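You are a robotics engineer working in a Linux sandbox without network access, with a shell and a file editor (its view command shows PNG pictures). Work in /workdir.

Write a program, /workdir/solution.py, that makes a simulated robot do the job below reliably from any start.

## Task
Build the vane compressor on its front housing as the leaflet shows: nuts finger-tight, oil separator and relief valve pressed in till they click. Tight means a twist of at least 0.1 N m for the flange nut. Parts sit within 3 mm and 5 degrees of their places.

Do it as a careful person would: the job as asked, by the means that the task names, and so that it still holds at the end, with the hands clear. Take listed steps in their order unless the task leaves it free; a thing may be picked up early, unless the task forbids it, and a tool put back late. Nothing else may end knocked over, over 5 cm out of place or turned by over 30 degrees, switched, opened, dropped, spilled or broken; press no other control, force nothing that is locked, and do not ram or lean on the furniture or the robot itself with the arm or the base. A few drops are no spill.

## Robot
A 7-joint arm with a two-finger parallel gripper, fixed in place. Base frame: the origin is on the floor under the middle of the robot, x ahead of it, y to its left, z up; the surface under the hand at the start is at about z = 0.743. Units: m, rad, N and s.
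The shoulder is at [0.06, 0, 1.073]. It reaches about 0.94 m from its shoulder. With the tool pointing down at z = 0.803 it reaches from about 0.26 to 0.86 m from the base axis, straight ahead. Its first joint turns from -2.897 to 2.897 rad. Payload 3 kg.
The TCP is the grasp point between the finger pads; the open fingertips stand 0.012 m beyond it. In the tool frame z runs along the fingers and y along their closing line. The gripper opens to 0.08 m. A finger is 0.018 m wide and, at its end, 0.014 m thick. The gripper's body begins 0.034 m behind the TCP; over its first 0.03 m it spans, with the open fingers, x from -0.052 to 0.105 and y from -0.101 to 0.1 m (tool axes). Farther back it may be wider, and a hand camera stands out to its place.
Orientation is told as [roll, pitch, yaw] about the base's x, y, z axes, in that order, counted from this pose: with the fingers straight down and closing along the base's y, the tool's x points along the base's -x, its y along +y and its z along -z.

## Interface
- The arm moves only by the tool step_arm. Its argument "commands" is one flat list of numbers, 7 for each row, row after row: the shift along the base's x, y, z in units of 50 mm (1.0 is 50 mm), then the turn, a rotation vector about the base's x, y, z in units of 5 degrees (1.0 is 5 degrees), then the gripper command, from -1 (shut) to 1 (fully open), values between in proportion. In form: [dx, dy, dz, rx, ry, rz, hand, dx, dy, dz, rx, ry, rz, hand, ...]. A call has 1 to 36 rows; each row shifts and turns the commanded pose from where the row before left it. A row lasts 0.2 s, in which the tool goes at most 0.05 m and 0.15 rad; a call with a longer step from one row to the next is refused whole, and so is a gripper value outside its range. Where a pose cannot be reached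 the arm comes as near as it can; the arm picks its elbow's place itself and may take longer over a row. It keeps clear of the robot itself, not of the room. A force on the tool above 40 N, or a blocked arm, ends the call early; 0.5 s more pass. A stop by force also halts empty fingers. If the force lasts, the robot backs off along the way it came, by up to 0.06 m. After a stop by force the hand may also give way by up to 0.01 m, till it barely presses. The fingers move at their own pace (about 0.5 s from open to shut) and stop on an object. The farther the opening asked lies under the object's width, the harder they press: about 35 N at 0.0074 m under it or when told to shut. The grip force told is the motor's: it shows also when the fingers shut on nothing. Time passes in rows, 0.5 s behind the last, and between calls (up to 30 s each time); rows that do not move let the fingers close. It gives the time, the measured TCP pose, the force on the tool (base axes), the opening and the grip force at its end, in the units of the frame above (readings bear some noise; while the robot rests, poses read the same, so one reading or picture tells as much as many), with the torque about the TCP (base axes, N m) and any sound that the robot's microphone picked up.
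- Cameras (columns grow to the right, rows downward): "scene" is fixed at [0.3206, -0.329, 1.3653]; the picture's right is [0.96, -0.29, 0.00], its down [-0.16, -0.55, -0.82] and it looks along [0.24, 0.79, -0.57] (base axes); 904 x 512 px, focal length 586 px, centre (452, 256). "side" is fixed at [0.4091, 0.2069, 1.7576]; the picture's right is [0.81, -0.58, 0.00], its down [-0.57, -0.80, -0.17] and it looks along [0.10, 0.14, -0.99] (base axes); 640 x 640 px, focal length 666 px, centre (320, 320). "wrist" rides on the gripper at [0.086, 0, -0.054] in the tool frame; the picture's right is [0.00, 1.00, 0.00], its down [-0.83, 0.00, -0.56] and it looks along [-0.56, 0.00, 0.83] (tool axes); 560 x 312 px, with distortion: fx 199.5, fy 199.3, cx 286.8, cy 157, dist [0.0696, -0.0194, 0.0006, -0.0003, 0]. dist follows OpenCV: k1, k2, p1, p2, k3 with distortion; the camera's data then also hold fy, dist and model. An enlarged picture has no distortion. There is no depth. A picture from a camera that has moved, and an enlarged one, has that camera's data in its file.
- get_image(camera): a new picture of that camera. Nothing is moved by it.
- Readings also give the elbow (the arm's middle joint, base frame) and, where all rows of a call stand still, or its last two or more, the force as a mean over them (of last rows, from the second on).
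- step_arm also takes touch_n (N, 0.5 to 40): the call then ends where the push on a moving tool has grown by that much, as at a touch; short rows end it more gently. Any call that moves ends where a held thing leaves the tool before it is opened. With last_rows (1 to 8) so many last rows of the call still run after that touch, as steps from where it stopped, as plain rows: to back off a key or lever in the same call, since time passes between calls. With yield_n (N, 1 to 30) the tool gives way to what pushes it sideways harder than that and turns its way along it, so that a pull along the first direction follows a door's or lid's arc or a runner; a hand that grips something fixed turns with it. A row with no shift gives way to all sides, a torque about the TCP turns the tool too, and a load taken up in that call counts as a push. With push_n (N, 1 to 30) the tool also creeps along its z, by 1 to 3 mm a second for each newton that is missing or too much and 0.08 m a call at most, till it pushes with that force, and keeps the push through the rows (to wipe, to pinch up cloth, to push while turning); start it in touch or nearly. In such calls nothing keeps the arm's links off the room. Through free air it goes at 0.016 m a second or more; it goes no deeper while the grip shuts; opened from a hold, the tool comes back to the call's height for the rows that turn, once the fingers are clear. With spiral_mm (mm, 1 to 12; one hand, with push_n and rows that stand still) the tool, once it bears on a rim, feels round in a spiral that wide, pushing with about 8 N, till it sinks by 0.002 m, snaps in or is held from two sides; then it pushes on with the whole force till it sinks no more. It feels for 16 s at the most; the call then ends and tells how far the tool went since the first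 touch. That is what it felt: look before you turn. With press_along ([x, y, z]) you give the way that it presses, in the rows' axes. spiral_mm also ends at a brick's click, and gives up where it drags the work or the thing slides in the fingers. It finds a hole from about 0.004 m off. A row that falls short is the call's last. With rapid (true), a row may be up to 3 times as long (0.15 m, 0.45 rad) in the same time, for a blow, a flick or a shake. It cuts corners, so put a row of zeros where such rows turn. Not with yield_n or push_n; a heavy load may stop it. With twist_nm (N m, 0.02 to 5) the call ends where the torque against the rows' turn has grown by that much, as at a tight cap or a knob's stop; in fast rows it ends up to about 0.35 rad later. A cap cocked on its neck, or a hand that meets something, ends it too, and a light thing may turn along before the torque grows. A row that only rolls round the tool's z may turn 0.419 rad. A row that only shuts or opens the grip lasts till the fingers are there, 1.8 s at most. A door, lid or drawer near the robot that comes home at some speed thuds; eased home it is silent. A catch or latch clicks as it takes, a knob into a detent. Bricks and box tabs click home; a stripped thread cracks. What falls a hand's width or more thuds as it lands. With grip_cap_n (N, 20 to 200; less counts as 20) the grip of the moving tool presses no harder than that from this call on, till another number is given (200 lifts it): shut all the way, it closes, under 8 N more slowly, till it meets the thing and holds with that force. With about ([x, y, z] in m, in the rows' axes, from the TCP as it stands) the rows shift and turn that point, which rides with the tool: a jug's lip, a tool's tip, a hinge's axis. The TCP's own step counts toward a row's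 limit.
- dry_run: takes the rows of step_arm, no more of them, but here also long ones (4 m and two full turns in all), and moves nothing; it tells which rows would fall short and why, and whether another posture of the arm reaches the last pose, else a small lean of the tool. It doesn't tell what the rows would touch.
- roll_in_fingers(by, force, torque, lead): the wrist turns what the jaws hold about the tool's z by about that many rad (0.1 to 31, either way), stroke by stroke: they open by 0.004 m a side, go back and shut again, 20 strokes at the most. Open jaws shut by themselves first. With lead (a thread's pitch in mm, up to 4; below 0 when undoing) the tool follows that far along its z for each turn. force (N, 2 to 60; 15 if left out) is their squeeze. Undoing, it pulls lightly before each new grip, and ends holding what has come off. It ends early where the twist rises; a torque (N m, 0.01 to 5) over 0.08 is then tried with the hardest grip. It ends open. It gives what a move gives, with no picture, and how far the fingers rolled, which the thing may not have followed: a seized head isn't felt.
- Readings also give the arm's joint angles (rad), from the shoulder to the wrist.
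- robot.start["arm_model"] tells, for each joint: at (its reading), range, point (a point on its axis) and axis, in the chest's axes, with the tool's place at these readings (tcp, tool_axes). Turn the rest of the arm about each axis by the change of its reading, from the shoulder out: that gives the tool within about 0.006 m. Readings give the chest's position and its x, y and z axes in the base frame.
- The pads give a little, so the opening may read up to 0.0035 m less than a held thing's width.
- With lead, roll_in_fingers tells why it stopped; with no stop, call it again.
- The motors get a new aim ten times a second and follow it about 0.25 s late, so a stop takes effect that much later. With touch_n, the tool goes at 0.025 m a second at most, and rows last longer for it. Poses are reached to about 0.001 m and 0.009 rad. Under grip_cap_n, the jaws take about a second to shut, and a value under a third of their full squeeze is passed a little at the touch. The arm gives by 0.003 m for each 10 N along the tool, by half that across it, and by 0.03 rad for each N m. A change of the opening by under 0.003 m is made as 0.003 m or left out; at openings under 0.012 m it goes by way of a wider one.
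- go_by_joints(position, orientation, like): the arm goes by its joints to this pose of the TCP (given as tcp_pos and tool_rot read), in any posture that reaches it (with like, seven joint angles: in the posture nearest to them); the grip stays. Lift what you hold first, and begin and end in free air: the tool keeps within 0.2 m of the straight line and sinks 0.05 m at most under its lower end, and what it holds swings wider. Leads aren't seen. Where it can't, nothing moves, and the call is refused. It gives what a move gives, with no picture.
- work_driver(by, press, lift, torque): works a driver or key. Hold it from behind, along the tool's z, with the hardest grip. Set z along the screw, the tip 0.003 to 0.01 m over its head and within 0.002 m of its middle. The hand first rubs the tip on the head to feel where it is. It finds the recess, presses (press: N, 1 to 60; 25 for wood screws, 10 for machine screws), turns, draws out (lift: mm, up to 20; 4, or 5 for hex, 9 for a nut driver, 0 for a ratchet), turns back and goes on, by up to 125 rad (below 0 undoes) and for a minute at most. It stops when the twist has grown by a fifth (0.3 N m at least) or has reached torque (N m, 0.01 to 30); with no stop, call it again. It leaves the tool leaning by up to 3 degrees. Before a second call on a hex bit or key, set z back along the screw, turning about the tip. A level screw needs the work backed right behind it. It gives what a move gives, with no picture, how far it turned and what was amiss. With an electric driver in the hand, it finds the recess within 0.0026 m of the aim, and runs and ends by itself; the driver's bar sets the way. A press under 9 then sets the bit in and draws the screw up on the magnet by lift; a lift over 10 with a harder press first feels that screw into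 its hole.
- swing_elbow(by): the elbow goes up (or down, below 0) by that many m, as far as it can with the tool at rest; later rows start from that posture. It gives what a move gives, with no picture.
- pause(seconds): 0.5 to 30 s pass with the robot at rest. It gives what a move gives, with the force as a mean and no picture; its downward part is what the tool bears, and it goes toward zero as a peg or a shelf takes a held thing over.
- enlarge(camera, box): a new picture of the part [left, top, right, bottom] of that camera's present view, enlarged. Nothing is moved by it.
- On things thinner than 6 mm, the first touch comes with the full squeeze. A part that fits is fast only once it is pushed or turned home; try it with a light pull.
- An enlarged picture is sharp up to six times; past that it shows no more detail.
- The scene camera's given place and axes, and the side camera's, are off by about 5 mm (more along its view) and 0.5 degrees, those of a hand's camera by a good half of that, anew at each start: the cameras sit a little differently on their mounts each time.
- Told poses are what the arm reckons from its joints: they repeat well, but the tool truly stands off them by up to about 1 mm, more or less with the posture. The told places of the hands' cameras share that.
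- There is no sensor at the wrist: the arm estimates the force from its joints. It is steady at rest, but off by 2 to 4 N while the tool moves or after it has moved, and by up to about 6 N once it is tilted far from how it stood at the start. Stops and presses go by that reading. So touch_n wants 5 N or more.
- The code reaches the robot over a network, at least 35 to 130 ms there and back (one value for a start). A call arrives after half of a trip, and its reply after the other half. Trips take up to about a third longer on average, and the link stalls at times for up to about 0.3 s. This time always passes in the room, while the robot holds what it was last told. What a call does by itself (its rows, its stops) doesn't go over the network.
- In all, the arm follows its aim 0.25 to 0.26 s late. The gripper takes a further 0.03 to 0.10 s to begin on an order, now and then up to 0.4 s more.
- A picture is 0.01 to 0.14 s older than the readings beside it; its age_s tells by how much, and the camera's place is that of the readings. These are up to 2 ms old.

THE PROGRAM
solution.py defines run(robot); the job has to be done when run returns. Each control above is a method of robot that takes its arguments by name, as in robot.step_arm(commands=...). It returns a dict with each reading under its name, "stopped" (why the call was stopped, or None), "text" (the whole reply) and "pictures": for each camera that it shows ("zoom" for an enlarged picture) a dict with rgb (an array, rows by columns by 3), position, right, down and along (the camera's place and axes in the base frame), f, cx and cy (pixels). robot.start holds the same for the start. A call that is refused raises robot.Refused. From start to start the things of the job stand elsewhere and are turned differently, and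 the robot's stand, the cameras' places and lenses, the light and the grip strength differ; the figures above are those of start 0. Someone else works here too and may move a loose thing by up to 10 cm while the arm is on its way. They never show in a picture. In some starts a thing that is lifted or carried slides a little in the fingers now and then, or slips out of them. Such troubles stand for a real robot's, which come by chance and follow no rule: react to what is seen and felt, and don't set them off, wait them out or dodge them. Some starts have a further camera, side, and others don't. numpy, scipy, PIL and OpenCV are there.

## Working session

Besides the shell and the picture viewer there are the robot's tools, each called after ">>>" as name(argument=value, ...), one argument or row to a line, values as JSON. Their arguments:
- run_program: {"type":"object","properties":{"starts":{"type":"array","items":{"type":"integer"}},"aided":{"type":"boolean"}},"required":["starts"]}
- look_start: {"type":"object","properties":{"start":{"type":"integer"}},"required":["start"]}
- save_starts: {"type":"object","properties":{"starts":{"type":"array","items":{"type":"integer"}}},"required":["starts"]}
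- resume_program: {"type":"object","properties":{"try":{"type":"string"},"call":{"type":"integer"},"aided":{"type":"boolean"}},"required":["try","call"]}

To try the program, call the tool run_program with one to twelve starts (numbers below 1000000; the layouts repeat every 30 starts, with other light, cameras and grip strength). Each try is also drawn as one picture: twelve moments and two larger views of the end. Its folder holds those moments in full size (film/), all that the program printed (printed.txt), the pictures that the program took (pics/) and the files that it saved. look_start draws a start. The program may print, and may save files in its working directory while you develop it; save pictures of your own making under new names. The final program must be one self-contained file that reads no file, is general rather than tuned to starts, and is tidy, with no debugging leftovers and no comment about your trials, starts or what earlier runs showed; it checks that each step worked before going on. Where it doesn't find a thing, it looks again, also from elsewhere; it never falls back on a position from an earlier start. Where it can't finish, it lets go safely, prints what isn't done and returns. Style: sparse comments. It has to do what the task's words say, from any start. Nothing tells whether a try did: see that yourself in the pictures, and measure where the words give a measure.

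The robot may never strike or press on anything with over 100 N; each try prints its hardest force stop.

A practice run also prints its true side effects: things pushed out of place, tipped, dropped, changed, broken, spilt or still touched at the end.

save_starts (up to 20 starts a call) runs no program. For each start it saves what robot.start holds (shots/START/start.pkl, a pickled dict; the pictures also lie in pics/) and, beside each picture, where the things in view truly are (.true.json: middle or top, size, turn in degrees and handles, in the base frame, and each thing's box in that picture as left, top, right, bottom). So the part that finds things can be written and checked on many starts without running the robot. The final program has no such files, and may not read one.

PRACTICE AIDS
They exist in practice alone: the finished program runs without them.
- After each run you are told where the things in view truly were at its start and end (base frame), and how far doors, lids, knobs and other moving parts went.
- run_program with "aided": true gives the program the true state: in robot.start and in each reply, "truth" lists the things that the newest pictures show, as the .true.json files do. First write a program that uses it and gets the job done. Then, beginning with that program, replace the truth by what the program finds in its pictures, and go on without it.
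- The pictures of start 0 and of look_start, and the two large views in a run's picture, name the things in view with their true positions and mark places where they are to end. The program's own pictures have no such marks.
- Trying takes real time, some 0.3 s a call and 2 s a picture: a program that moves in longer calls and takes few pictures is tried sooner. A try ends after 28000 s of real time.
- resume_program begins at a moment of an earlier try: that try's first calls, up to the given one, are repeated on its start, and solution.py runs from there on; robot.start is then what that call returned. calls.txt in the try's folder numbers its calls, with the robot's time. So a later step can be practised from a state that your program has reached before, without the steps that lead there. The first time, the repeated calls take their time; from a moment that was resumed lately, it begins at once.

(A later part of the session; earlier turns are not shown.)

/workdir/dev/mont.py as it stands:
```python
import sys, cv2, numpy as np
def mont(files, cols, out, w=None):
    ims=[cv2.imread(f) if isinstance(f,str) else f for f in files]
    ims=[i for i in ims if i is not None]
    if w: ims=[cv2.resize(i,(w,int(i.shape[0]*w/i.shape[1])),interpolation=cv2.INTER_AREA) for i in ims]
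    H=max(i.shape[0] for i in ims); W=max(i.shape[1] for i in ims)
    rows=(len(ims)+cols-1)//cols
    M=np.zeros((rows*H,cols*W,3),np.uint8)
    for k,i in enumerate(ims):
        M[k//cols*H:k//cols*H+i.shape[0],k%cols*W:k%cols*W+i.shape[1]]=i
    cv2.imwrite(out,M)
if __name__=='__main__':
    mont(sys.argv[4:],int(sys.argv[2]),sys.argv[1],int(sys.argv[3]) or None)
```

View /workdir/runs/034_start43/film.png

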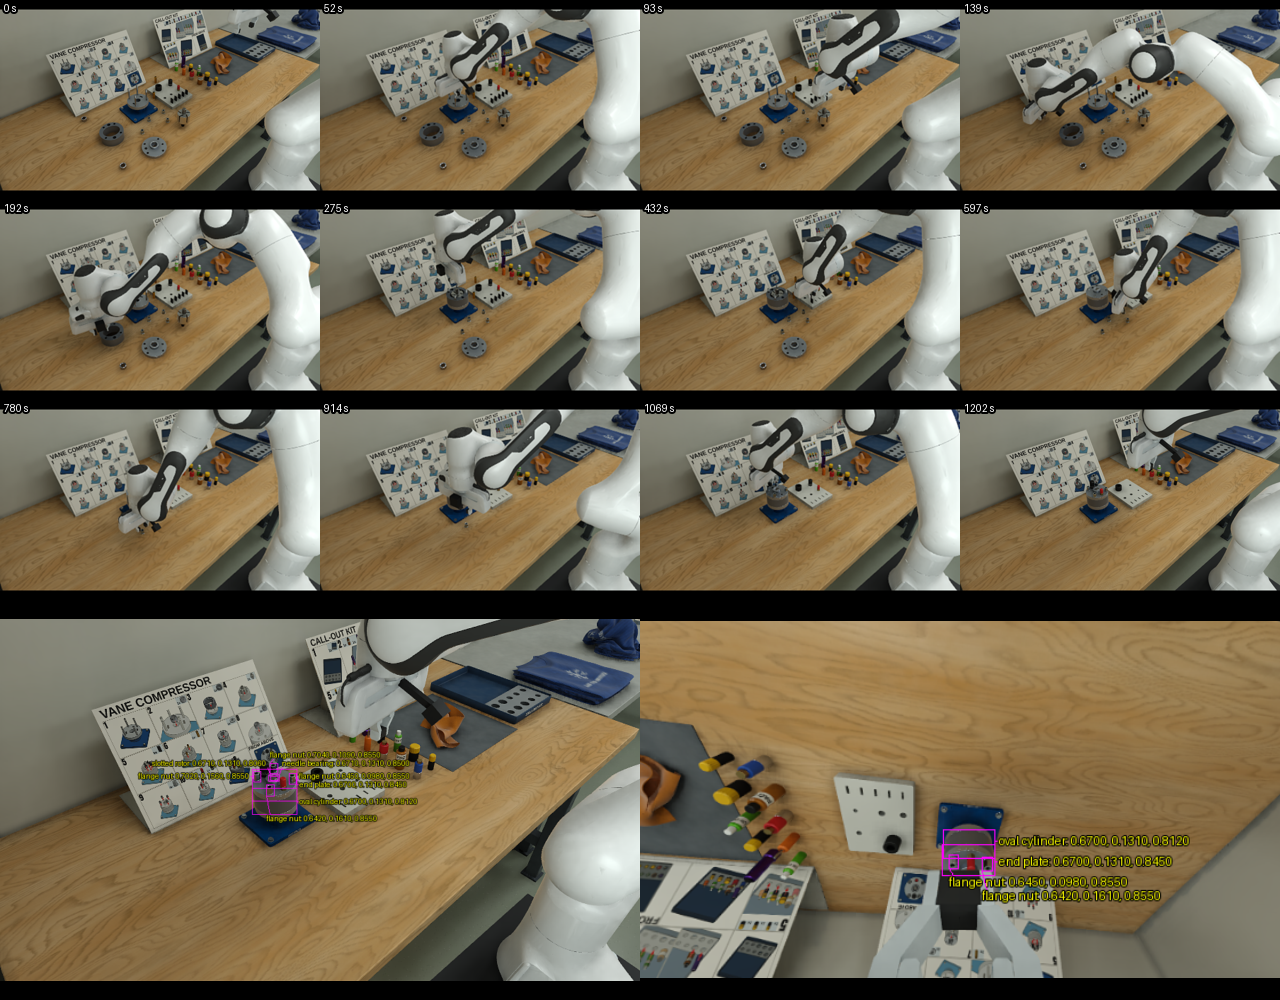

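```bash
cd /workdir && cat src/e_bench.py src/f_survey.py src/g_plan.py; ls runs/034_start43 runs/034_start43/film
```

```text
# ---------------------------------------------------------------- bench

AMPLE = 10.0


class Thing:
    """loose: still to be fitted; slack: still to be pressed or screwed home once it is on its seat."""

    def __init__(self, shape, pose, loose=True):
        self.shape, self.pose, self.loose = shape, pose, loose
        self.slack = shape in (BEARING, NUT, VALVE, SEPARATOR)
        self.setbacks = 0

    @property
    def centre(self):
        return apply(self.pose, self.shape.middle)


def nearest_twin(shape, pose, like):
    """The pose that looks the same and is turned least from another."""
    pose = min((pose @ twin for twin in shape.twins()), key=lambda p: -np.trace(p[:3, :3].T @ like[:3, :3]))
    return pose if shape.fold else pose @ spin(between(pose, like) @ pose[:3, 2])


def spacing(a, pose_a, b, pose_b, limit=AMPLE):
    if norm(apply(pose_a, a.middle) - apply(pose_b, b.middle)) > a.radius + b.radius + limit:
        return limit
    relative = inv(pose_b) @ pose_a
    return a.nearest(apply(inv(relative), b.feelers), b.nearest(apply(relative, a.feelers), limit))


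class Bench:
    """What is known to stand where."""

    def __init__(self):
        self.table = 743.0
        self.things = []
        self.clutter = np.zeros((0, 3))

    def add(self, shape, pose, loose=True):
        self.things.append(Thing(shape, pose, loose))
        self.explain_clutter(self.things[-1])
        return self.things[-1]

    def explain_clutter(self, thing):
        feet = apply(inv(thing.pose), self.clutter * [1, 1, 0] + EZ * (self.table + 5))
        self.clutter = self.clutter[thing.shape.distance(feet) > 28]

    def loose(self, shape):
        return [t for t in self.things if t.shape is shape and t.loose]

    def others(self, *skip):
        return [(t.shape, t.pose) for t in self.things if t not in skip]

    def room(self, shape, pose, skip=(), limit=AMPLE):
        room = min(shape.lowest(pose) - self.table, limit)
        for other, where in self.others(*skip):
            if room > 0:
                room = spacing(shape, pose, other, where, room)
        return room

    def bears(self, shape, pose, skip=()):
        """Whether something lies under the middle of a part."""
        under = np.append(apply(pose, shape.middle)[:2], shape.lowest(pose) - 1.5)
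        under = under + np.outer([-5, 5], pose[:3, 2] * [1, 1, 0])
        return under[0, 2] < self.table or any(
            other.nearest(apply(inv(where), under), 1) < 0 for other, where in self.others(*skip))

    def clutter_room(self, tool, gap):
        bodies = [(HAND, tool)] + fingers(tool, gap)
        return min(shape.nearest(apply(inv(pose), self.clutter), 30) for shape, pose in bodies)

    def hand_room(self, tool, gap, skip=()):
        """Least free space round the hand; its body has to keep more than its fingers."""
        room = self.room(HAND, tool, skip, 1.5 * AMPLE) / 1.5
        for shape, pose in fingers(tool, gap):
            if room > 0:
                room = self.room(shape, pose, skip, room)
        if room > 0 and tool[2, 2] > -0.97:
            room = self.room(FOREARM, forearm(tool), skip, room + 10) - 10
        return room

    def routes(self, start, goal, gap, held=None, grasp=None):
        """Free paths over everything on the table, as the poses of the way up and those of the rest."""
        def lowest(tool):
            bodies = [(HAND, tool)] + fingers(tool, gap) + ([(held.shape, tool @ inv(grasp))] if held else [])
            return min(shape.lowest(pose) for shape, pose in bodies)

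        def room(tool):
            space = self.hand_room(tool, gap, [held])
            return self.room(held.shape, tool @ inv(grasp), [held], space) if held else space

        far = norm(goal[:2, 3] - start[:2, 3]) > 60
        hang = max(p[2, 3] - lowest(p) for p in [start] + glide(start, goal, 200, 0.3))
        base = max(start[2, 3], goal[2, 3], self.table + hang + (150 if held else 135) if far else 0)
        need = min(AMPLE, room(goal), max(room(start), 3)) - 1.5
        most = max(1, strain(start), strain(goal)) + 0.1
        step = 30 if held else 45
        for rise, pull in [(0, 0), (25, 0), (50, 0), (25, 70), (90, 0), (70, 140), (150, 70)]:
            corners = [placed(p, [*p[:2, 3], base + rise]) for p in (start, goal)]
            if pull:
                corners[1:1] = [shift(*polar(-pull, heading(p[:3, 3]))) @ p for p in corners]
            legs = [(a, b) for a, b in zip([start] + corners, corners + [goal]) if not np.allclose(a, b, atol=1e-3)]
            checked = [p for a, b in legs if a is not start for p in glide(a, b, 22, 0.2, False)]
            if all(strain(p) < most and room(p) > need for p in checked):
                yield ([p for a, b in legs if a is start for p in glide(a, b, step)],
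                       [p for a, b in legs if a is not start for p in glide(a, b, step)] + [goal])

    def viewpoints(self, point, distance, yaw, skip=()):
        """Tool poses that show a point to the wrist camera, those near a wanted yaw first."""
        outward = -polar(1, heading(point - SHOULDER) + np.pi / 2)
        target = apply(WRIST_CAMERA, distance * unit(np.array([0, -0.25, 1])))
        options = []
        for swerve, lean, back in itertools.product(np.arange(-6, 6) * 30 * DEG, (0, 0.15, 0.3, 0.5), (0, 40, 90)):
            tool = tool_pose(point, yaw + swerve, outward * lean) @ shift(*-target - back * EZ)
            if strain(tool) < 0.9:
                options.append((abs(swerve) + 2 * lean + back / 60, tool))
        for _, tool in sorted(options, key=lambda o: o[0]):
            if (self.hand_room(tool, 80) > 9 and self.clutter_room(tool, 80) > 20
                    and self.in_sight(point, tool, skip)):
                yield tool

    def in_sight(self, point, tool, skip=()):
        eye = apply(tool, WRIST_CAMERA[:3, 3])
        spot = (point + 12 * unit(eye - point))[None]
        return not any(shape.hides(apply(inv(pose), spot), apply(inv(pose), eye))[0] for shape, pose in self.others(*skip))


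# ---------------------------------------------------------------- survey

SCATTERED = {PLATE: 1, CYLINDER: 1, ROTOR: 1, BEARING: 2, NUT: 4, SLEEVE: 2}
SWEEP = [(x, y) for k, x in enumerate((-300, -110, 80, 270, 450)) for y in (-240, -80, 70)[::1 if k % 2 else -1]]
# Sides from which the housing is measured: swerve, lean and distance.
ROUND_TRIP = [(-95, (0, 0), 150), (-45, (0, -0.35), 150), (0, (0.4, 0), 160), (45, (0, 0.35), 150),
              (175, (0, 0), 150), (100, (0, 0), 150), (20, (0, 0), 320)]
CLUTTER_HEIGHT = 105
ON_SIDE, ON_HEAD = turn(EY * 90 * DEG), turn(EY * np.pi)
# Ways in which a part can lie, each with the number of headings that look alike.
FALLEN = {
    BEARING: [(ON_SIDE, 2)],
    SLEEVE: [(ON_SIDE, 2)],
    VANE: [(turn(EX * 90 * DEG), 2), (ON_SIDE, 2)],
    NUT: [(turn(EY * 93.5 * DEG) @ spin(k * 20 * DEG), 1) for k in range(3)] + [(ON_HEAD, 6)],
    VALVE: [(ON_SIDE, 1), (ON_HEAD, 6)],
    SEPARATOR: [(ON_SIDE, 1), (ON_HEAD, 0)],
    ROTOR: [(ON_SIDE @ spin(k * 24 * DEG), 1) for k in range(3)]}


def resting_stances(shape, height):
    return [stance for pose, fold in [(np.eye(4), shape.fold)] + FALLEN.get(shape, [])
            for stance in headings(shape, shift(z=height - shape.lowest(pose)) @ pose, fold)]


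class Survey:
    """Finds things with the cameras and enters them in the bench."""

    def __init__(self, arm, bench):
        self.arm, self.bench = arm, bench
        self.housing = self.tray = self.leaflet = None
        self.views = []

    def on_table(self, x, y):
        return apply(self.housing.pose, [x, y, -FACE_HEIGHT])

    def stand_over(self, point, distance, swerve=0.0, skip=()):
        yaw = heading(self.housing.pose[:3, 1]) + swerve
        for tool in itertools.islice(self.bench.viewpoints(point, distance, yaw, skip), 4):
            try:
                self.arm.travel(tool, 80)
                return True
            except Setback:
                continue
        return False

    def watch(self, point, radius, skip=(), distance=150):
        """Pictures of a point from ever other sides, beginning where the arm is if that shows it well."""
        sides = []
        for swerve in (None, 0, 1.6, -1.6, 3.1):
            if swerve is not None:
                side = heading(self.housing.pose[:3, 1]) + swerve
                if any(abs(wrap(side - s)) < 0.8 for s in sides) or not self.stand_over(point, distance, swerve, skip):
                    continue
            camera = self.arm.pose @ WRIST_CAMERA
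            ray = point - camera[:3, 3]
            if swerve is not None or (0.6 < norm(ray) / distance < 1.4 and unit(ray)[2] < -0.6
                                      and unit(ray) @ camera[:3, 2] > 0.88 and self.bench.in_sight(point, self.arm.pose, skip)):
                sides.append(heading(-self.arm.pose[:3, 0]))
                yield self.arm.look(point, radius)

    def overviews(self):
        """Pictures of the fixed cameras, the later ones with the arm out of their way."""
        pictures = self.arm.robot.start['pictures']
        for rise in (0, 60, 60):
            if rise:
                self.arm.move(shift(z=rise) @ spin(0.4) @ self.arm.aim)
            for name in ('scene', 'side'):
                if name in pictures:
                    picture = self.arm.robot.get_image(camera=name)['pictures'][name] if rise else pictures[name]
                    yield View(picture, Camera(picture))

    def take_stock(self):
        for scene in self.overviews():
            stances = upright(HOUSING, self.bench.table + FACE_HEIGHT)
            score, seen = best_of(detect(HOUSING, scene, stances, SHOULDER, 900, LEVEL))
            note('housing', round(score, 2), seen is not None and desc(seen))  #DBG
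            if score > 0.4 and self.calibrate(seen):
                break
        else:
            raise Setback('the front housing is not in sight')
        scene.told = shift(*self.housing.pose[:3, 3] - seen[:3, 3]) @ scene.told
        refine(HOUSING, self.housing.pose, [scene], FIXED, spread=3, camera=scene.camera)
        candidates, close, sure = [], [], []
        for point, view in self.sweep(0):
            close.append(view)
            self.views += [view, self.arm.look(point, 900)]
            for shape in [s for s in SCATTERED if s not in sure]:
                found = detect(shape, view, upright(shape, self.bench.table), point, 150)
                candidates += [(shape, pose) for score, pose in found if score > 0.35]
                if SCATTERED[shape] == 1 and best_of(found)[0] > 0.72:
                    sure.append(shape)
        self.bench.things = [self.housing]
        self.enter_fixtures(scene)
        self.enter_parts(candidates, close)
        self.enter_clutter()
        self.views = []

    def look_at_housing(self, swerve, lean, distance):
        """A picture of the housing from one side; None if the arm cannot get there."""
        arm, bench, pose = self.arm, self.bench, self.housing.pose
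        target = apply(WRIST_CAMERA, distance * unit(np.array([0, -0.1, 1])))
        middle = apply(pose, 20 * EZ)
        for outward in (0, 0.1, 0.2, 0.3, 0.45):
            tool = tool_pose(middle, heading(pose[:3, 1]) + swerve * DEG, pose[:3, :2] @ np.add(lean, [outward, 0]))
            tool = tool @ shift(*-target)
            while min(s.lowest(p) for s, p in fingers(tool, 80) + [(HAND, tool)]) < bench.table + 135:
                tool = tool @ shift(*-5 * unit(target - WRIST_CAMERA[:3, 3]))
            if strain(tool) < 0.9 and bench.hand_room(tool, 80) > 9:
                with suppress(Setback):
                    arm.travel(tool, 80)
                    return arm.look(middle, 70)
        return None

    def find_housing(self, view, turns=(0,)):
        pose = self.housing.pose
        stances = [placed(pose, EZ * (pose[2, 3] + z)) @ spin(a) for z, a in lattice(np.arange(-15, 16, 5), turns)]
        score, seen = best_of(detect(HOUSING, view, stances, pose[:3, 3], 45, LEVEL))
        return seen if score > 0.4 else None

    def enter_housing(self, pose, views=(), slack=LEVEL):
        """Enters the housing, fitted to the views together with the camera's mount."""
        for spread in (3, 1.5, 1, 0.6) if views else ():
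            pose = refine(HOUSING, pose, views, slack, spread=spread, camera=self.arm.camera)
        self.housing.pose, self.bench.table = pose, pose[2, 3] - FACE_HEIGHT

    def calibrate(self, pose):
        """Measures the housing from all round and by touch, and with it the wrist camera's mount."""
        arm, bench = self.arm, self.bench
        bench.things = []
        self.housing = bench.add(HOUSING, pose, False)
        bench.add(LEAFLET, pose @ shift(0, 140, -FACE_HEIGHT), False)
        self.enter_housing(pose)
        views = [self.look_at_housing(0, (0, 0), 200)]
        pose = views[0] and self.find_housing(views[0], np.add.outer([0, np.pi], [-0.05, 0, 0.05]).ravel())
        if pose is None:
            return False
        self.enter_housing(pose)
        views += filter(None, itertools.starmap(self.look_at_housing, ROUND_TRIP))
        sightings = [(view, seen) for view in views if (seen := self.find_housing(view)) is not None]
        # Each sighting is off by the same shift in the camera's own axes.
        rows = np.vstack([0.1 * np.eye(3, 6)] + [np.c_[-view.pose[:3, :3], np.eye(3)] for view, _ in sightings])
        offsets = np.concatenate([np.zeros(3)] + [(seen - pose)[:3, 3] for _, seen in sightings])
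        shifts = np.linalg.lstsq(rows, offsets, rcond=None)[0]
        arm.camera.mount = arm.camera.mount @ shift(*shifts[:3])
        self.enter_housing(shift(*shifts[3:]) @ pose, views)
        pose = self.housing.pose
        note('calibrated', desc(pose), arm.camera.mount[:3, 3], between(np.eye(4), arm.camera.mount) * 100, np.array([match(HOUSING, pose, [v]) for v in views]))  #DBG
        if match(HOUSING, pose, views) < 0.45:
            return False
        arm.travel(tool_pose(apply(pose, (FINGERTIP + 30) * EZ), heading(pose[:3, 1])), 0)
        views.append(arm.look(apply(pose, 10 * EZ), 60))
        arm.nudge(-24 * EZ)
        if not arm.nudge(-18 * EZ, 1.2, touch_n=6):
            return False
        self.enter_housing(placed(pose, [*pose[:2, 3], arm.pose[2, 3] - FINGERTIP]), views, RESTING)
        note('touched', desc(self.housing.pose), arm.camera.mount[:3, 3], between(np.eye(4), arm.camera.mount) * 100, np.array([match(HOUSING, self.housing.pose, [v]) for v in views]))  #DBG
        return abs(self.housing.pose[2, 3] - pose[2, 3]) < 2

    def sweep(self, swerve, offset=(0, 0)):
        for spot in SWEEP:
            point = self.on_table(*np.add(spot, offset))
            if self.stand_over(point, 290, swerve, self.bench.things):
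                yield point, self.arm.look(point, 110)

    def enter_fixtures(self, scene):
        housing, table = self.housing.pose, self.bench.table
        facing = [shift(z=table) @ spin(heading(housing[:3, 0]) + a * DEG) for a in range(-12, 13, 2)]
< truncated lines 299-484 >
...= lattice(np.linspace(-0.4, 0.4, 3) * breadth, [0], np.arange(*span, 0.5))
    for pitch in sorted({sign * p * DEG for p in pitches for sign in (1, -1)}):
        extent = PAD_HALF * (abs(np.cos(pitch)) + abs(np.sin(pitch)))
        offsets = [0] + [sign * (extent - o) for o in overhangs for sign in (1, -1) if o < extent]
        for offset, floor in itertools.product(offsets, floors):
            height = floor + extent if abs(pitch) < 2 else span[1] - floor - extent
            pad = shift(offset, 0, height) @ turn(EY * pitch) @ DOWN
            contact = (abs(apply(inv(pad), strip)) < PAD_HALF).all(1).sum() / 6
            if contact > 2:
                weakness = (0.07 * max(12 - contact, 0) + 2 / contact + 0.04 * abs(offset)
                            + 0.03 * max(floor - max(span[1] - 21, floors[0]), 0))
                yield Grasp(cost + abs(pitch) + weakness, at @ pad @ shift(z=PAD_HALF - FINGERTIP), width)


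@cache
def grasps(shape):
    walls = [(16.8, spin(a) @ shift(y=41.5) @ spin(b)) for a in (np.pi / 2, -np.pi / 2) for b in (0, np.pi)]
    walls += [(22.8, spin(a) @ shift(y=38.5) @ spin(b)) for a in (0, np.pi) for b in (0, np.pi)]
    families = {
        BEARING: [pinches(24, (1, 14.6), (1.5, 4.5), overhangs=(10,))],
        CYLINDER: [pinches(width, (0, 40), (21, 26), at, pitches=STEEP, cost=width / 60) for width, at in walls],
        ROTOR: [pinches(16, (78, 102), (81, 85), spin(k * 14.4 * DEG), pitches=STEEP + (65, 90)) for k in range(5)]
        + [pinches(54.5, (38, 77), (47,), spin(k * 14.4 * DEG), pitches=(65, 90, 115), cost=1) for k in range(5)],
        VANE: [pinches(4, (1, 38.5), (12, 18, 27), breadth=14, overhangs=(6.5, 5)),
               pinches(16, (1, 38.5), (12, 18), spin(np.pi / 2), 2.2, (1.5,), cost=0.5)],
        SLEEVE: [pinches(13, (1, 38.4), (12, 18, 24), overhangs=(5.3,))],
        PLATE: [pinches(36, (14, 25.5), (15.5,), spin(k * 15 * DEG), pitches=STEEP) for k in range(24)],
        NUT: [pinches(13.5, (2.5, 18), (1.5, 7), breadth=7, overhangs=(5.8,)),
              pinches(17, (0, 2.5), (-5,), pitches=(135, 155, 180))],
        VALVE: [pinches(14, (18, 36.5), (12, 23, 28), spin(k * 15 * DEG), overhangs=(5.8,)) for k in range(4)],
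        SEPARATOR: [pinches(22, (8, 41.5), (14, 23, 28), overhangs=(9.5,))]}[shape]
    if shape.size < 60:
        _, half, length = shape.high
        across_ends = shift(0, -half, length / 2) @ turn(-EX * np.pi / 2)
        families.append(pinches(length, (0, 2 * half), (half / 4,), across_ends, 10, (4,), STEEP, cost=1))
    return sorted(itertools.chain(*families), key=lambda g: g.cost)


def rolled_level(shape, pose):
    """The pose of a part on its side, rolled so that its y is level if it is round or rolls as the fingers close."""
    rolls = (shape.fold == 0 or shape is NUT) and abs(pose[2, 2]) < 0.98
    return pose @ spin(np.arctan2(pose[2, 1], pose[2, 0])) if rolls else pose


def alike(a, b):
    """Whether two tool poses put the fingers in about the same places."""
    step = inv(a) @ b
    return norm(step[:3, 3]) < 8 and min(abs(step[1, 1]), step[2, 2]) > 0.96


class Seat:
    """Where a part goes, in its host's frame.

    mouth: the height over the seat at which the part begins to enter; depths: how far it is led in before
    it is let go, the deepest first; guide: the thing by which the camera finds the seat.
    """

    def __init__(self, shape, host, local, mouth, depths, guide=None):
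        self.shape, self.host, self.local = shape, host, local
        self.mouth, self.depths, self.guide = mouth, depths, guide or host

    @property
    def pose(self):
        return self.host.pose @ self.local

    def depth(self, pose):
        return self.mouth + (apply(self.pose, self.shape.middle) - apply(pose, self.shape.middle))[2]

    def placements(self, grasp):
        """(cost, pose) pairs in which the part can be let go."""
        poses = [self.pose @ twin for twin in self.shape.twins()]
        if self.shape is NUT:
            square = tilt(grasp @ DOWN) < 4 * DEG and norm(grasp[:2, 3]) < 2.2 and np.cos(6 * heading(grasp[:3, 0])) > 0
            poses = [pose for pose in poses if square and posture(pose @ grasp)[2] > 0]
        return [(0.01 * (self.depths[0] - depth), shift(z=self.mouth - depth) @ pose)
                for depth in self.depths for pose in poses]


class Spot:
    """A free place on the table, where a part is set down to be taken anew.

    lie: the way in which a lying part is to point, counted from the arm's reach.
    """
    depths, guide = (-2,), None

    def __init__(self, shape, point, lie):
        self.shape, self.point, self.lie = shape, point, lie

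    def depth(self, pose):
        return self.point[2] - self.shape.lowest(pose)

    def placements(self, grasp):
        shape = self.shape
        rocks = {BEARING: (0, 12, 24), NUT: (0, 10, 20), VANE: (), VALVE: (), SEPARATOR: ()}.get(shape, (0,))
        stances = [(angle * DEG, spin(k * 15 * DEG) @ turn(grasp[:3, 1] * sign * angle * DEG))
                   for angle in rocks for sign in (1, -1) for k in range(24)]
        if shape in FALLEN:
            hinge = EX if abs(grasp[2, 1]) > 0.9 else grasp[:3, 1]
            # A vane on its edge is let go at a slant, so that it tips over flat.
            rolls = (25, -25) if shape is VANE and abs(hinge[1]) > 0.9 else (0,)
            for angle, sign, roll in lattice((90, 115) if shape is NUT else (90,), (1, -1), rolls):
                lying = turn(hinge * sign * angle * DEG) @ spin(roll * DEG)
                stances.append((2 + angle * DEG, spin(heading(self.point) + self.lie - heading(lying[:3, 2])) @ lying))
        poses = [(cost, shift(*self.point - apply(s, shape.middle) * [1, 1, 0] - EZ * shape.lowest(s)) @ s)
                 for cost, s in stances]
        return [(cost + drop, shift(z=drop) @ pose) for cost, pose in poses for drop in (0, 4, 8, 12)]


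class Planner:
    """Chooses poses for the hand. thwarted holds those in which it has just failed to take a part."""

    def __init__(self, arm, bench):
        self.arm, self.bench = arm, bench
        self.thwarted = []

    def crowding(self, tool, gap, part, path=(np.eye(4),)):
        """The cost of what stands close to the hand along a path; infinite if the hand has no room."""
        costs = []
        for step in path:
            rooms = []
            for rise, least in ((0, 0.2), (3, 1.2), (9, 1.2), (25, 1.2)):
                rooms.append(self.bench.hand_room(shift(z=rise) @ step @ tool, gap, [part]))
                if rooms[-1] < least or strain(step @ tool) > 1:
                    return np.inf
            clutter = self.bench.clutter_room(step @ tool, gap)
            costs.append(0.6 * ramp(rooms[1], 3.5, 1.2) + 0.4 * ramp(rooms[2], 9, 2)
                         + 1.5 * ramp(clutter, 25, 5) + 8 * (clutter < 3))
        return max(costs)

    def easiest(self, options, gaps, part, budget=np.inf, path=(np.eye(4),)):
        """Of (cost, tool) options and (cost, gap) openings the best that the arm can take, as (cost, tool, gap)."""
        ranked, now = [], sum(posture(self.arm.aim)[1:])
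        for cost, tool in options:
            repeats = sum(alike(tool, other) for other in self.thwarted)
            if -tool[2, 2] > np.cos(MOST_LEAN) and abs(tool[2, 1]) < 0.55 and strain(tool) < 0.98 and repeats < 2:
                lean, azimuth, twist = posture(tool)
                effort = max(strain(tool), strain(shift(z=50) @ tool))
                ranked.append((cost + 0.5 * norm(lean) + 1.2 * effort ** 2 + abs(tool[2, 1]) + 1.5 * repeats
                               + 0.04 * abs(azimuth + twist - now) + 0.01 * (twist - MID_TWIST) ** 2, tool))
        best = budget, None, None
        for cost, tool in sorted(ranked, key=lambda r: r[0]):
            if cost > best[0] - 0.05 or self.bench.room(HAND, tool, [part]) < 1:
                continue
            for extra, gap in gaps:
                if cost + extra < best[0]:
                    total = cost + extra + self.crowding(tool, gap, part, path)
                    if total < best[0] and not self.arm.fails_at(tool):
                        best = total, tool, gap
        return best

    def release_pose(self, part, grasp, width, seat, budget=np.inf):
        options = [(cost, pose @ grasp) for cost, pose in seat.placements(grasp)]
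        gaps = [(0, max(width + 7, LEAST_OPENING)), (0.15, max(width + 4, LEAST_OPENING))]
        return self.easiest(options, gaps, part, budget)

    def choose(self, part, seat):
        shape, pose, best = part.shape, rolled_level(part.shape, part.pose), None
        for grasp in grasps(shape):
            if best and grasp.cost > (best.cost + best.grasp.cost) / 2:
                break
            if not any(-(p @ grasp.pose)[2, 2] > np.cos(MOST_LEAN) for _, p in seat.placements(grasp.pose)):
                continue
            gaps = [(0, grasp.width + 14), (0.15, grasp.width + 8), (0.6, grasp.width + 4.5)]
            options = [(0, pose @ twin @ grasp.pose) for twin in shape.twins()]
            budget = (best.cost if best else np.inf) - grasp.cost
            taking, tool, gap = self.easiest(options, gaps, part, budget)
            bodies = [(HAND, grasp.pose)] + fingers(grasp.pose, grasp.width + 2.5)
            if tool is None or any(spacing(*body, shape, np.eye(4)) < 0 for body in bodies):
                continue
            giving, release, _ = self.release_pose(part, grasp.pose, grasp.width, seat, budget - taking)
            if release is not None:
                best = Plan(grasp.cost + taking + giving, part, grasp, tool, gap, seat, release)
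        return best

    def plan(self, part, seat):
        """How to take a part so that it can be brought to the seat; None if there is no way."""
        for _ in range(15):
            plan = self.choose(part, seat)
            if not plan or self.arm.reaches(plan.tool) and self.arm.reaches(plan.release):
                return plan
        return None

    def can_take(self, part, way):
        """Whether the part can slide this way, and the hand has room to take it there."""
        shape, steps = part.shape, np.linspace(0, 1, int(norm(way) / 10) + 2)
        rooms = [self.bench.room(shape, shift(*way * share + 3 * EZ) @ part.pose, [part]) for share in steps]
        if min(rooms) < min(rooms[0], 2) - 0.2 or not self.bench.bears(shape, shift(*way) @ part.pose, [part]):
            return False
        poses = [shift(*way) @ rolled_level(shape, part.pose) @ twin for twin in shape.twins()]
        return any(self.easiest([(0, pose @ grasp.pose) for pose in poses], [(0, grasp.width + 14)], part)[1] is not None
                   for grasp in grasps(shape))

    def drag(self, part, way):
        """How to draw a part along with a fingertip on its top, as tool pose and opening; None if there is no room."""
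        path = [shift(*way * share) for share in np.linspace(0, 1, int(norm(way) / 12) + 2)]
        skin = apply(part.pose, part.shape.feelers) - part.centre
        top = part.centre + EZ * skin[norm(skin[:, :2], axis=1) < 13, 2].max(initial=0)
        facing = spin(heading(top - SHOULDER))
        leans = apply(facing, lattice((0, 0.15, -0.15), -np.r_[0, 0.1, 0.16:0.55:0.03, 0.6:0.85:0.07], [0]))
        plans = []
        for gap in (0, 80):
            options = []
            for yaw, lean, side in itertools.product(np.arange(36) * 10 * DEG, leans, (1, -1)):
                tool = tool_pose(np.zeros(3), yaw, lean)
                tips = apply(tool, lattice([-PAD_HALF, PAD_HALF], side * (gap / 2 + np.array([0, 14])), [FINGERTIP]))
                contact = np.average(tips, axis=0, weights=np.exp((tips[:, 2].min() - tips[:, 2]) / 3))
                if side * tool[2, 1] < 0.03:
                    options.append((0, shift(*top - [*contact[:2], tips[:, 2].min()]) @ tool))
            plans.append(self.easiest(options, [(0, gap)], part, path=path))
        return next(((tool, gap) for _, tool, gap in sorted(plans, key=lambda p: p[0])
                     if tool is not None and self.arm.reaches(tool)), None)
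runs/034_start43:
calls.txt
ck00.pkl
ck01.pkl
ck02.pkl
ck03.pkl
ck04.pkl
ck05.pkl
ck06.pkl
ck07.pkl
ck08.pkl
ck09.pkl
ck10.pkl
ck11.pkl
ck12.pkl
ck13.pkl
ck14.pkl
ck15.pkl
ck16.pkl
ck17.pkl
ck18.pkl
film
film.png
pics
printed.txt
solution.py
v001_recheck.jpg
v001_recheck.pkl
v002_hover.jpg
v002_hover.pkl
v003_hover.jpg
v003_hover.pkl
v004_gauge.jpg
v004_gauge.pkl
v005_gauge.jpg
v005_gauge.pkl
v006_recheck.jpg
v006_recheck.pkl
v007_hover.jpg
v007_hover.pkl
v008_gauge.jpg
v008_gauge.pkl
v009_recheck.jpg
v009_recheck.pkl
v010_hover.jpg
v010_hover.pkl
v011_gauge.jpg
v011_gauge.pkl
v012_recheck.jpg
v012_recheck.pkl
v013_hover.jpg
v013_hover.pkl
v014_gauge.jpg
v014_gauge.pkl
v015_recheck.jpg
v015_recheck.pkl
v016_hover.jpg
v016_hover.pkl
v017_gauge.jpg
v017_gauge.pkl
v018_recheck.jpg
v018_recheck.pkl
v019_hover.jpg
v019_hover.pkl
v020_hover.jpg
v020_hover.pkl
v021_gauge.jpg
v021_gauge.pkl
v022_recheck.jpg
v022_recheck.pkl
v023_hover.jpg
v023_hover.pkl
v024_gauge.jpg
v024_gauge.pkl
v025_recheck.jpg
v025_recheck.pkl
v026_hover.jpg
v026_hover.pkl
v027_hover.jpg
v027_hover.pkl
v028_gauge.jpg
v028_gauge.pkl
v029_recheck.jpg
v029_recheck.pkl
v030_hover.jpg
v030_hover.pkl
v031_gauge.jpg
v031_gauge.pkl
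v032_recheck.jpg
v032_recheck.pkl
v033_hover.jpg
v033_hover.pkl
v034_gauge.jpg
v034_gauge.pkl
v035_recheck.jpg
v035_recheck.pkl
v036_hover.jpg
v036_hover.pkl
v037_gauge.jpg
v037_gauge.pkl
v038_recheck.jpg
v038_recheck.pkl
v039_hover.jpg
v039_hover.pkl
v040_gauge.jpg
v040_gauge.pkl
v041_gauge.jpg
v041_gauge.pkl
v042_recheck.jpg
v042_recheck.pkl
v043_hover.jpg
v043_hover.pkl
v044_gauge.jpg
v044_gauge.pkl
v045_recheck.jpg
v045_recheck.pkl
v046_hover.jpg
v046_hover.pkl
v047_gauge.jpg
v047_gauge.pkl
v048_recheck.jpg
v048_recheck.pkl
v049_hover.jpg
v049_hover.pkl
v050_gauge.jpg
v050_gauge.pkl
v051_recheck.jpg
v051_recheck.pkl
v052_hover.jpg
v052_hover.pkl
v053_search.jpg
v053_search.pkl
v054_confirm.jpg
v054_confirm.pkl
v055_confirm.jpg
v055_confirm.pkl
v056_recheck.jpg
v056_recheck.pkl
v057_search.jpg
v057_search.pkl
v058_confirm.jpg
v058_confirm.pkl
v059_confirm.jpg
v059_confirm.pkl
v060_recheck.jpg
v060_recheck.pkl
v061_hover.jpg
v061_hover.pkl
v062_gauge.jpg
v062_gauge.pkl
v063_gauge.jpg
v063_gauge.pkl
v064_gauge.jpg
v064_gauge.pkl
v065_gauge.jpg
v065_gauge.pkl
v066_gauge.jpg
v066_gauge.pkl
v067_gauge.jpg
v067_gauge.pkl
v068_gauge.jpg
v068_gauge.pkl
v069_gauge.jpg
v069_gauge.pkl
v070_gauge.jpg
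v070_gauge.pkl
v071_recheck.jpg
v071_recheck.pkl
v072_hover.jpg
v072_hover.pkl
v073_hover.jpg
v073_hover.pkl
v074_gauge.jpg
v074_gauge.pkl
v075_gauge.jpg
v075_gauge.pkl
v076_recheck.jpg
v076_recheck.pkl
v077_hover.jpg
v077_hover.pkl
v078_gauge.jpg
v078_gauge.pkl
v079_gauge.jpg
v079_gauge.pkl

runs/034_start43/film:
00_0s.png
01_52s.png
02_93s.png
03_139s.png
04_192s.png
05_275s.png
06_432s.png
07_597s.png
08_780s.png
09_914s.png
10_1069s.png
11_1202s.png
```

```bash
cd /workdir && fs=""; for s in 42 43 44 66; do fs="$fs $(ls runs/034_start$s/v*_gauge.jpg | tail -1)"; done; cd dev && PYTHONPATH=.:$PYTHONPATH python3 mont.py /tmp/m.png 2 560 $(for f in $fs; do echo ../$f; done); cd ..; grep -n -i "force" runs/034_start43/calls.txt | head -5 | cut -c1-300; grep -n -i -B3 -A3 "above 40\|too high\|force" runs/034_start43/printed.txt | cut -c1-260 | head -40
```

```text
(no output)
```

View /tmp/m.png

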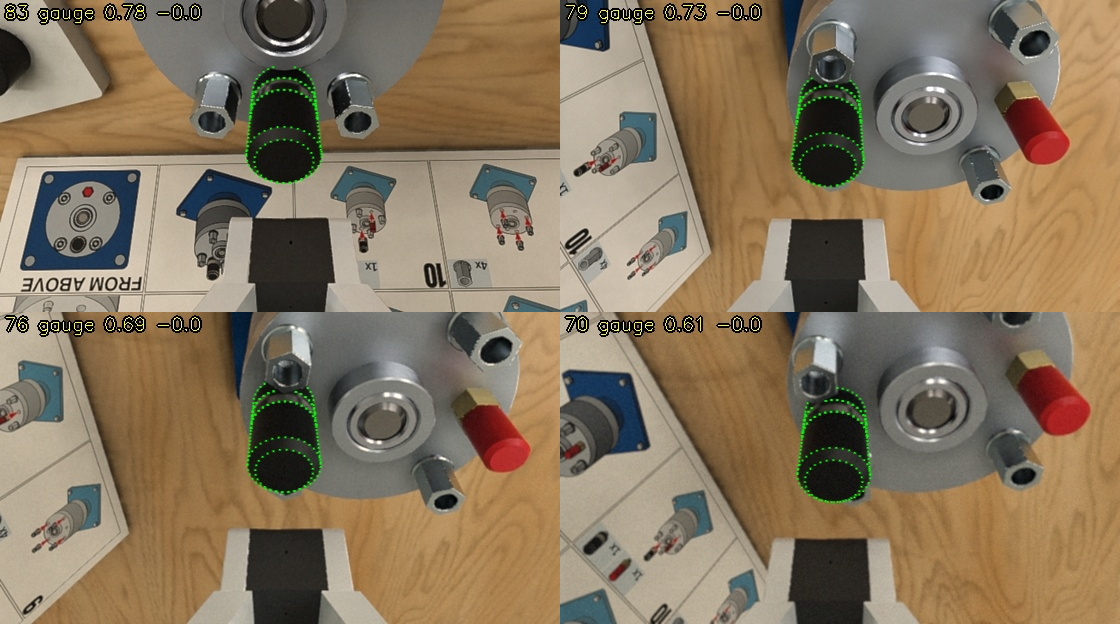

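```bash
cd /workdir && head -3 runs/034_start43/calls.txt | cut -c1-300; awk '{$1="";print}' runs/034_start43/calls.txt | grep -o -i "stop.*" | cut -c1-80 | sed 's/[0-9]\+/N/g' | sort | uniq -c; grep -n "press " runs/034_start43/printed.txt | awk -F'[][]' '{split($2,a," "); if (a[3]>32 || a[1]>15|| a[1]<-15 || a[2]>15 || a[2]<-15) print}' | cut -c1-200; echo; grep -n -A28 "===== sleeve 8" runs/034_start66/printed.txt | cut -c1-250
```

```text
1 12.4 s step_arm
2 12.5 s enlarge
3 14.6 s dry_run
33:[168s #89]   press 0.0 3.1 [-1.7 -1.1  3.8] 23.0
34:[169s #90]   press -0.1 4.6 [-1.7 -0.4  7.6] 23.0
41:[178s #96]   press 0.0 1.5 [-0.8 -0.4  2.1] 23.0
42:[180s #97]   press -0.3 3.5 [-2.  -0.7  6.2] 23.0
43:[181s #98]   press -1.6 3.3 [-1.6 -0.4  6.8] 23.0
44:[182s #99]   press -2.3 3.6 [ 0.5 -0.6  6.4] 23.0
45:[183s #100]   press -2.3 4.6 [-3.3 -1.2  8.9] 23.0
51:[189s #106]   press 0.0 0.0 [-0.1 -0.6  1.4] 16.0
52:[190s #107]   press -0.1 4.9 [-3.7 -2.1 11.9] 16.0
53:[192s #108]   press -2.0 8.0 [-2.1 -1.6 16.5] 16.0
54:[193s #109]   press -4.7 9.6 [-1.  -1.  20.5] 16.0
55:[195s #110]   press -8.4 9.0 [-3.4 -1.6 20.5] 16.0
56:[196s #111]   press -10.8 9.6 [-1.4  0.6 20.1] 16.0
57:[198s #112]   press -11.7 11.9 [-5.8 -1.6 25.8] 16.0
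58:[200s #113]   press -11.7 13.5 [-1.6 -0.7 26.9] 16.0
59:[201s #114]   press -11.7 14.7 [-3.5 -1.6 31.1] 16.0
257:[588s #345]   press 0.0 2.3 [-0.6 -1.5  4.3] 23.0
258:[591s #346]   press 0.0 4.0 [-2.1 -2.   8.6] 23.0
264:[604s #352]   press 0.0 0.0 [ 0.   0.3 -0.2] 16.0
265:[608s #353]   press -0.7 4.3 [-1.8  0.4  6.6] 16.0
266:[613s #354]   press -3.9 6.1 [-1.7 -1.3 12.1] 16.0
267:[619s #355]   press -6.6 8.4 [-3.6 -2.1 16.8] 16.0
268:[623s #356]   press -11.4 7.8 [-0.4  0.4 14.1] 16.0
458:[1326s #621]   press 0.0 0.0 [ 1.3  0.9 -0.7] 12.8
459:[1331s #622]   press 0.0 2.9 [-0.8  0.5  5.7] 12.8
460:[1336s #623]   press 0.0 3.9 [-1.6  0.3  7.6] 12.8
467:[1373s #630]   press 0.0 0.0 [ 1.1 -0.9  0.9] 12.8
468:[1378s #631]   press 0.0 2.4 [-0.3 -1.1  4.6] 12.8
469:[1384s #632]   press 0.0 3.7 [-1.7 -1.4  8.8] 12.8
478:[1445s #634]   press 0.0 0.0 [ 3.  -0.5 -0.1] 12.6
479:[1451s #635]   press -1.1 3.9 [ 1.4 -2.2  7.9] 12.9
480:[1457s #636]   press -2.7 6.4 [ 0.7 -1.6 12.4] 12.9
481:[1463s #637]   press -3.2 8.8 [-0.8 -2.1 16.9] 12.9
483:[1469s #638]   press -7.1 6.4 [ 2.6  0.7 14.4] 12.9
484:[1475s #639]   press -7.1 8.6 [-1.1 -1.  19.1] 12.9
490:[1492s #645]   press 0.0 -0.6 [0.2 0.8 0.7] 0.0
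491:[1497s #646]   press -0.2 4.2 [-1.3  1.3  9.7] 0.0
492:[1502s #647]   press -0.3 9.1 [-6.   0.4 19.7] 0.0
493:[1508s #648]   press -0.4 12.3 [-5.  -0.2 25.1] 0.0
494:[1514s #649]   press -0.4 14.0 [-6.2 -0.2 29.1] 0.0
513:[1548s #664]   press 0.0 0.0 [ 1.3 -1.2  1.3] 21.9
514:[1554s #665]   press -0.1 4.9 [-2.3 -2.2 10.5] 21.9
515:[1559s #666]   press -0.2 8.2 [-2.7 -1.6 15. ] 21.9
516:[1564s #667]   press -0.2 10.2 [-2.3 -2.5 18.6] 21.9
517:[1570s #668]   press -0.3 11.1 [-3.2 -2.3 20.3] 21.9
523:[1584s #674]   press 0.0 0.3 [ 0.5 -0.1  0.7] 0.0
524:[1589s #675]   press -0.1 5.2 [-1.8 -0.9  9.3] 0.0
525:[1595s #676]   press -0.4 9.9 [-3.1  0.  17.4] 0.0
527:[1600s #677]   press -1.3 13.0 [-8.1 -1.5 24.3] 0.0
528:[1606s #678]   press -1.4 14.9 [-5.2 -1.  26.9] 0.0
```

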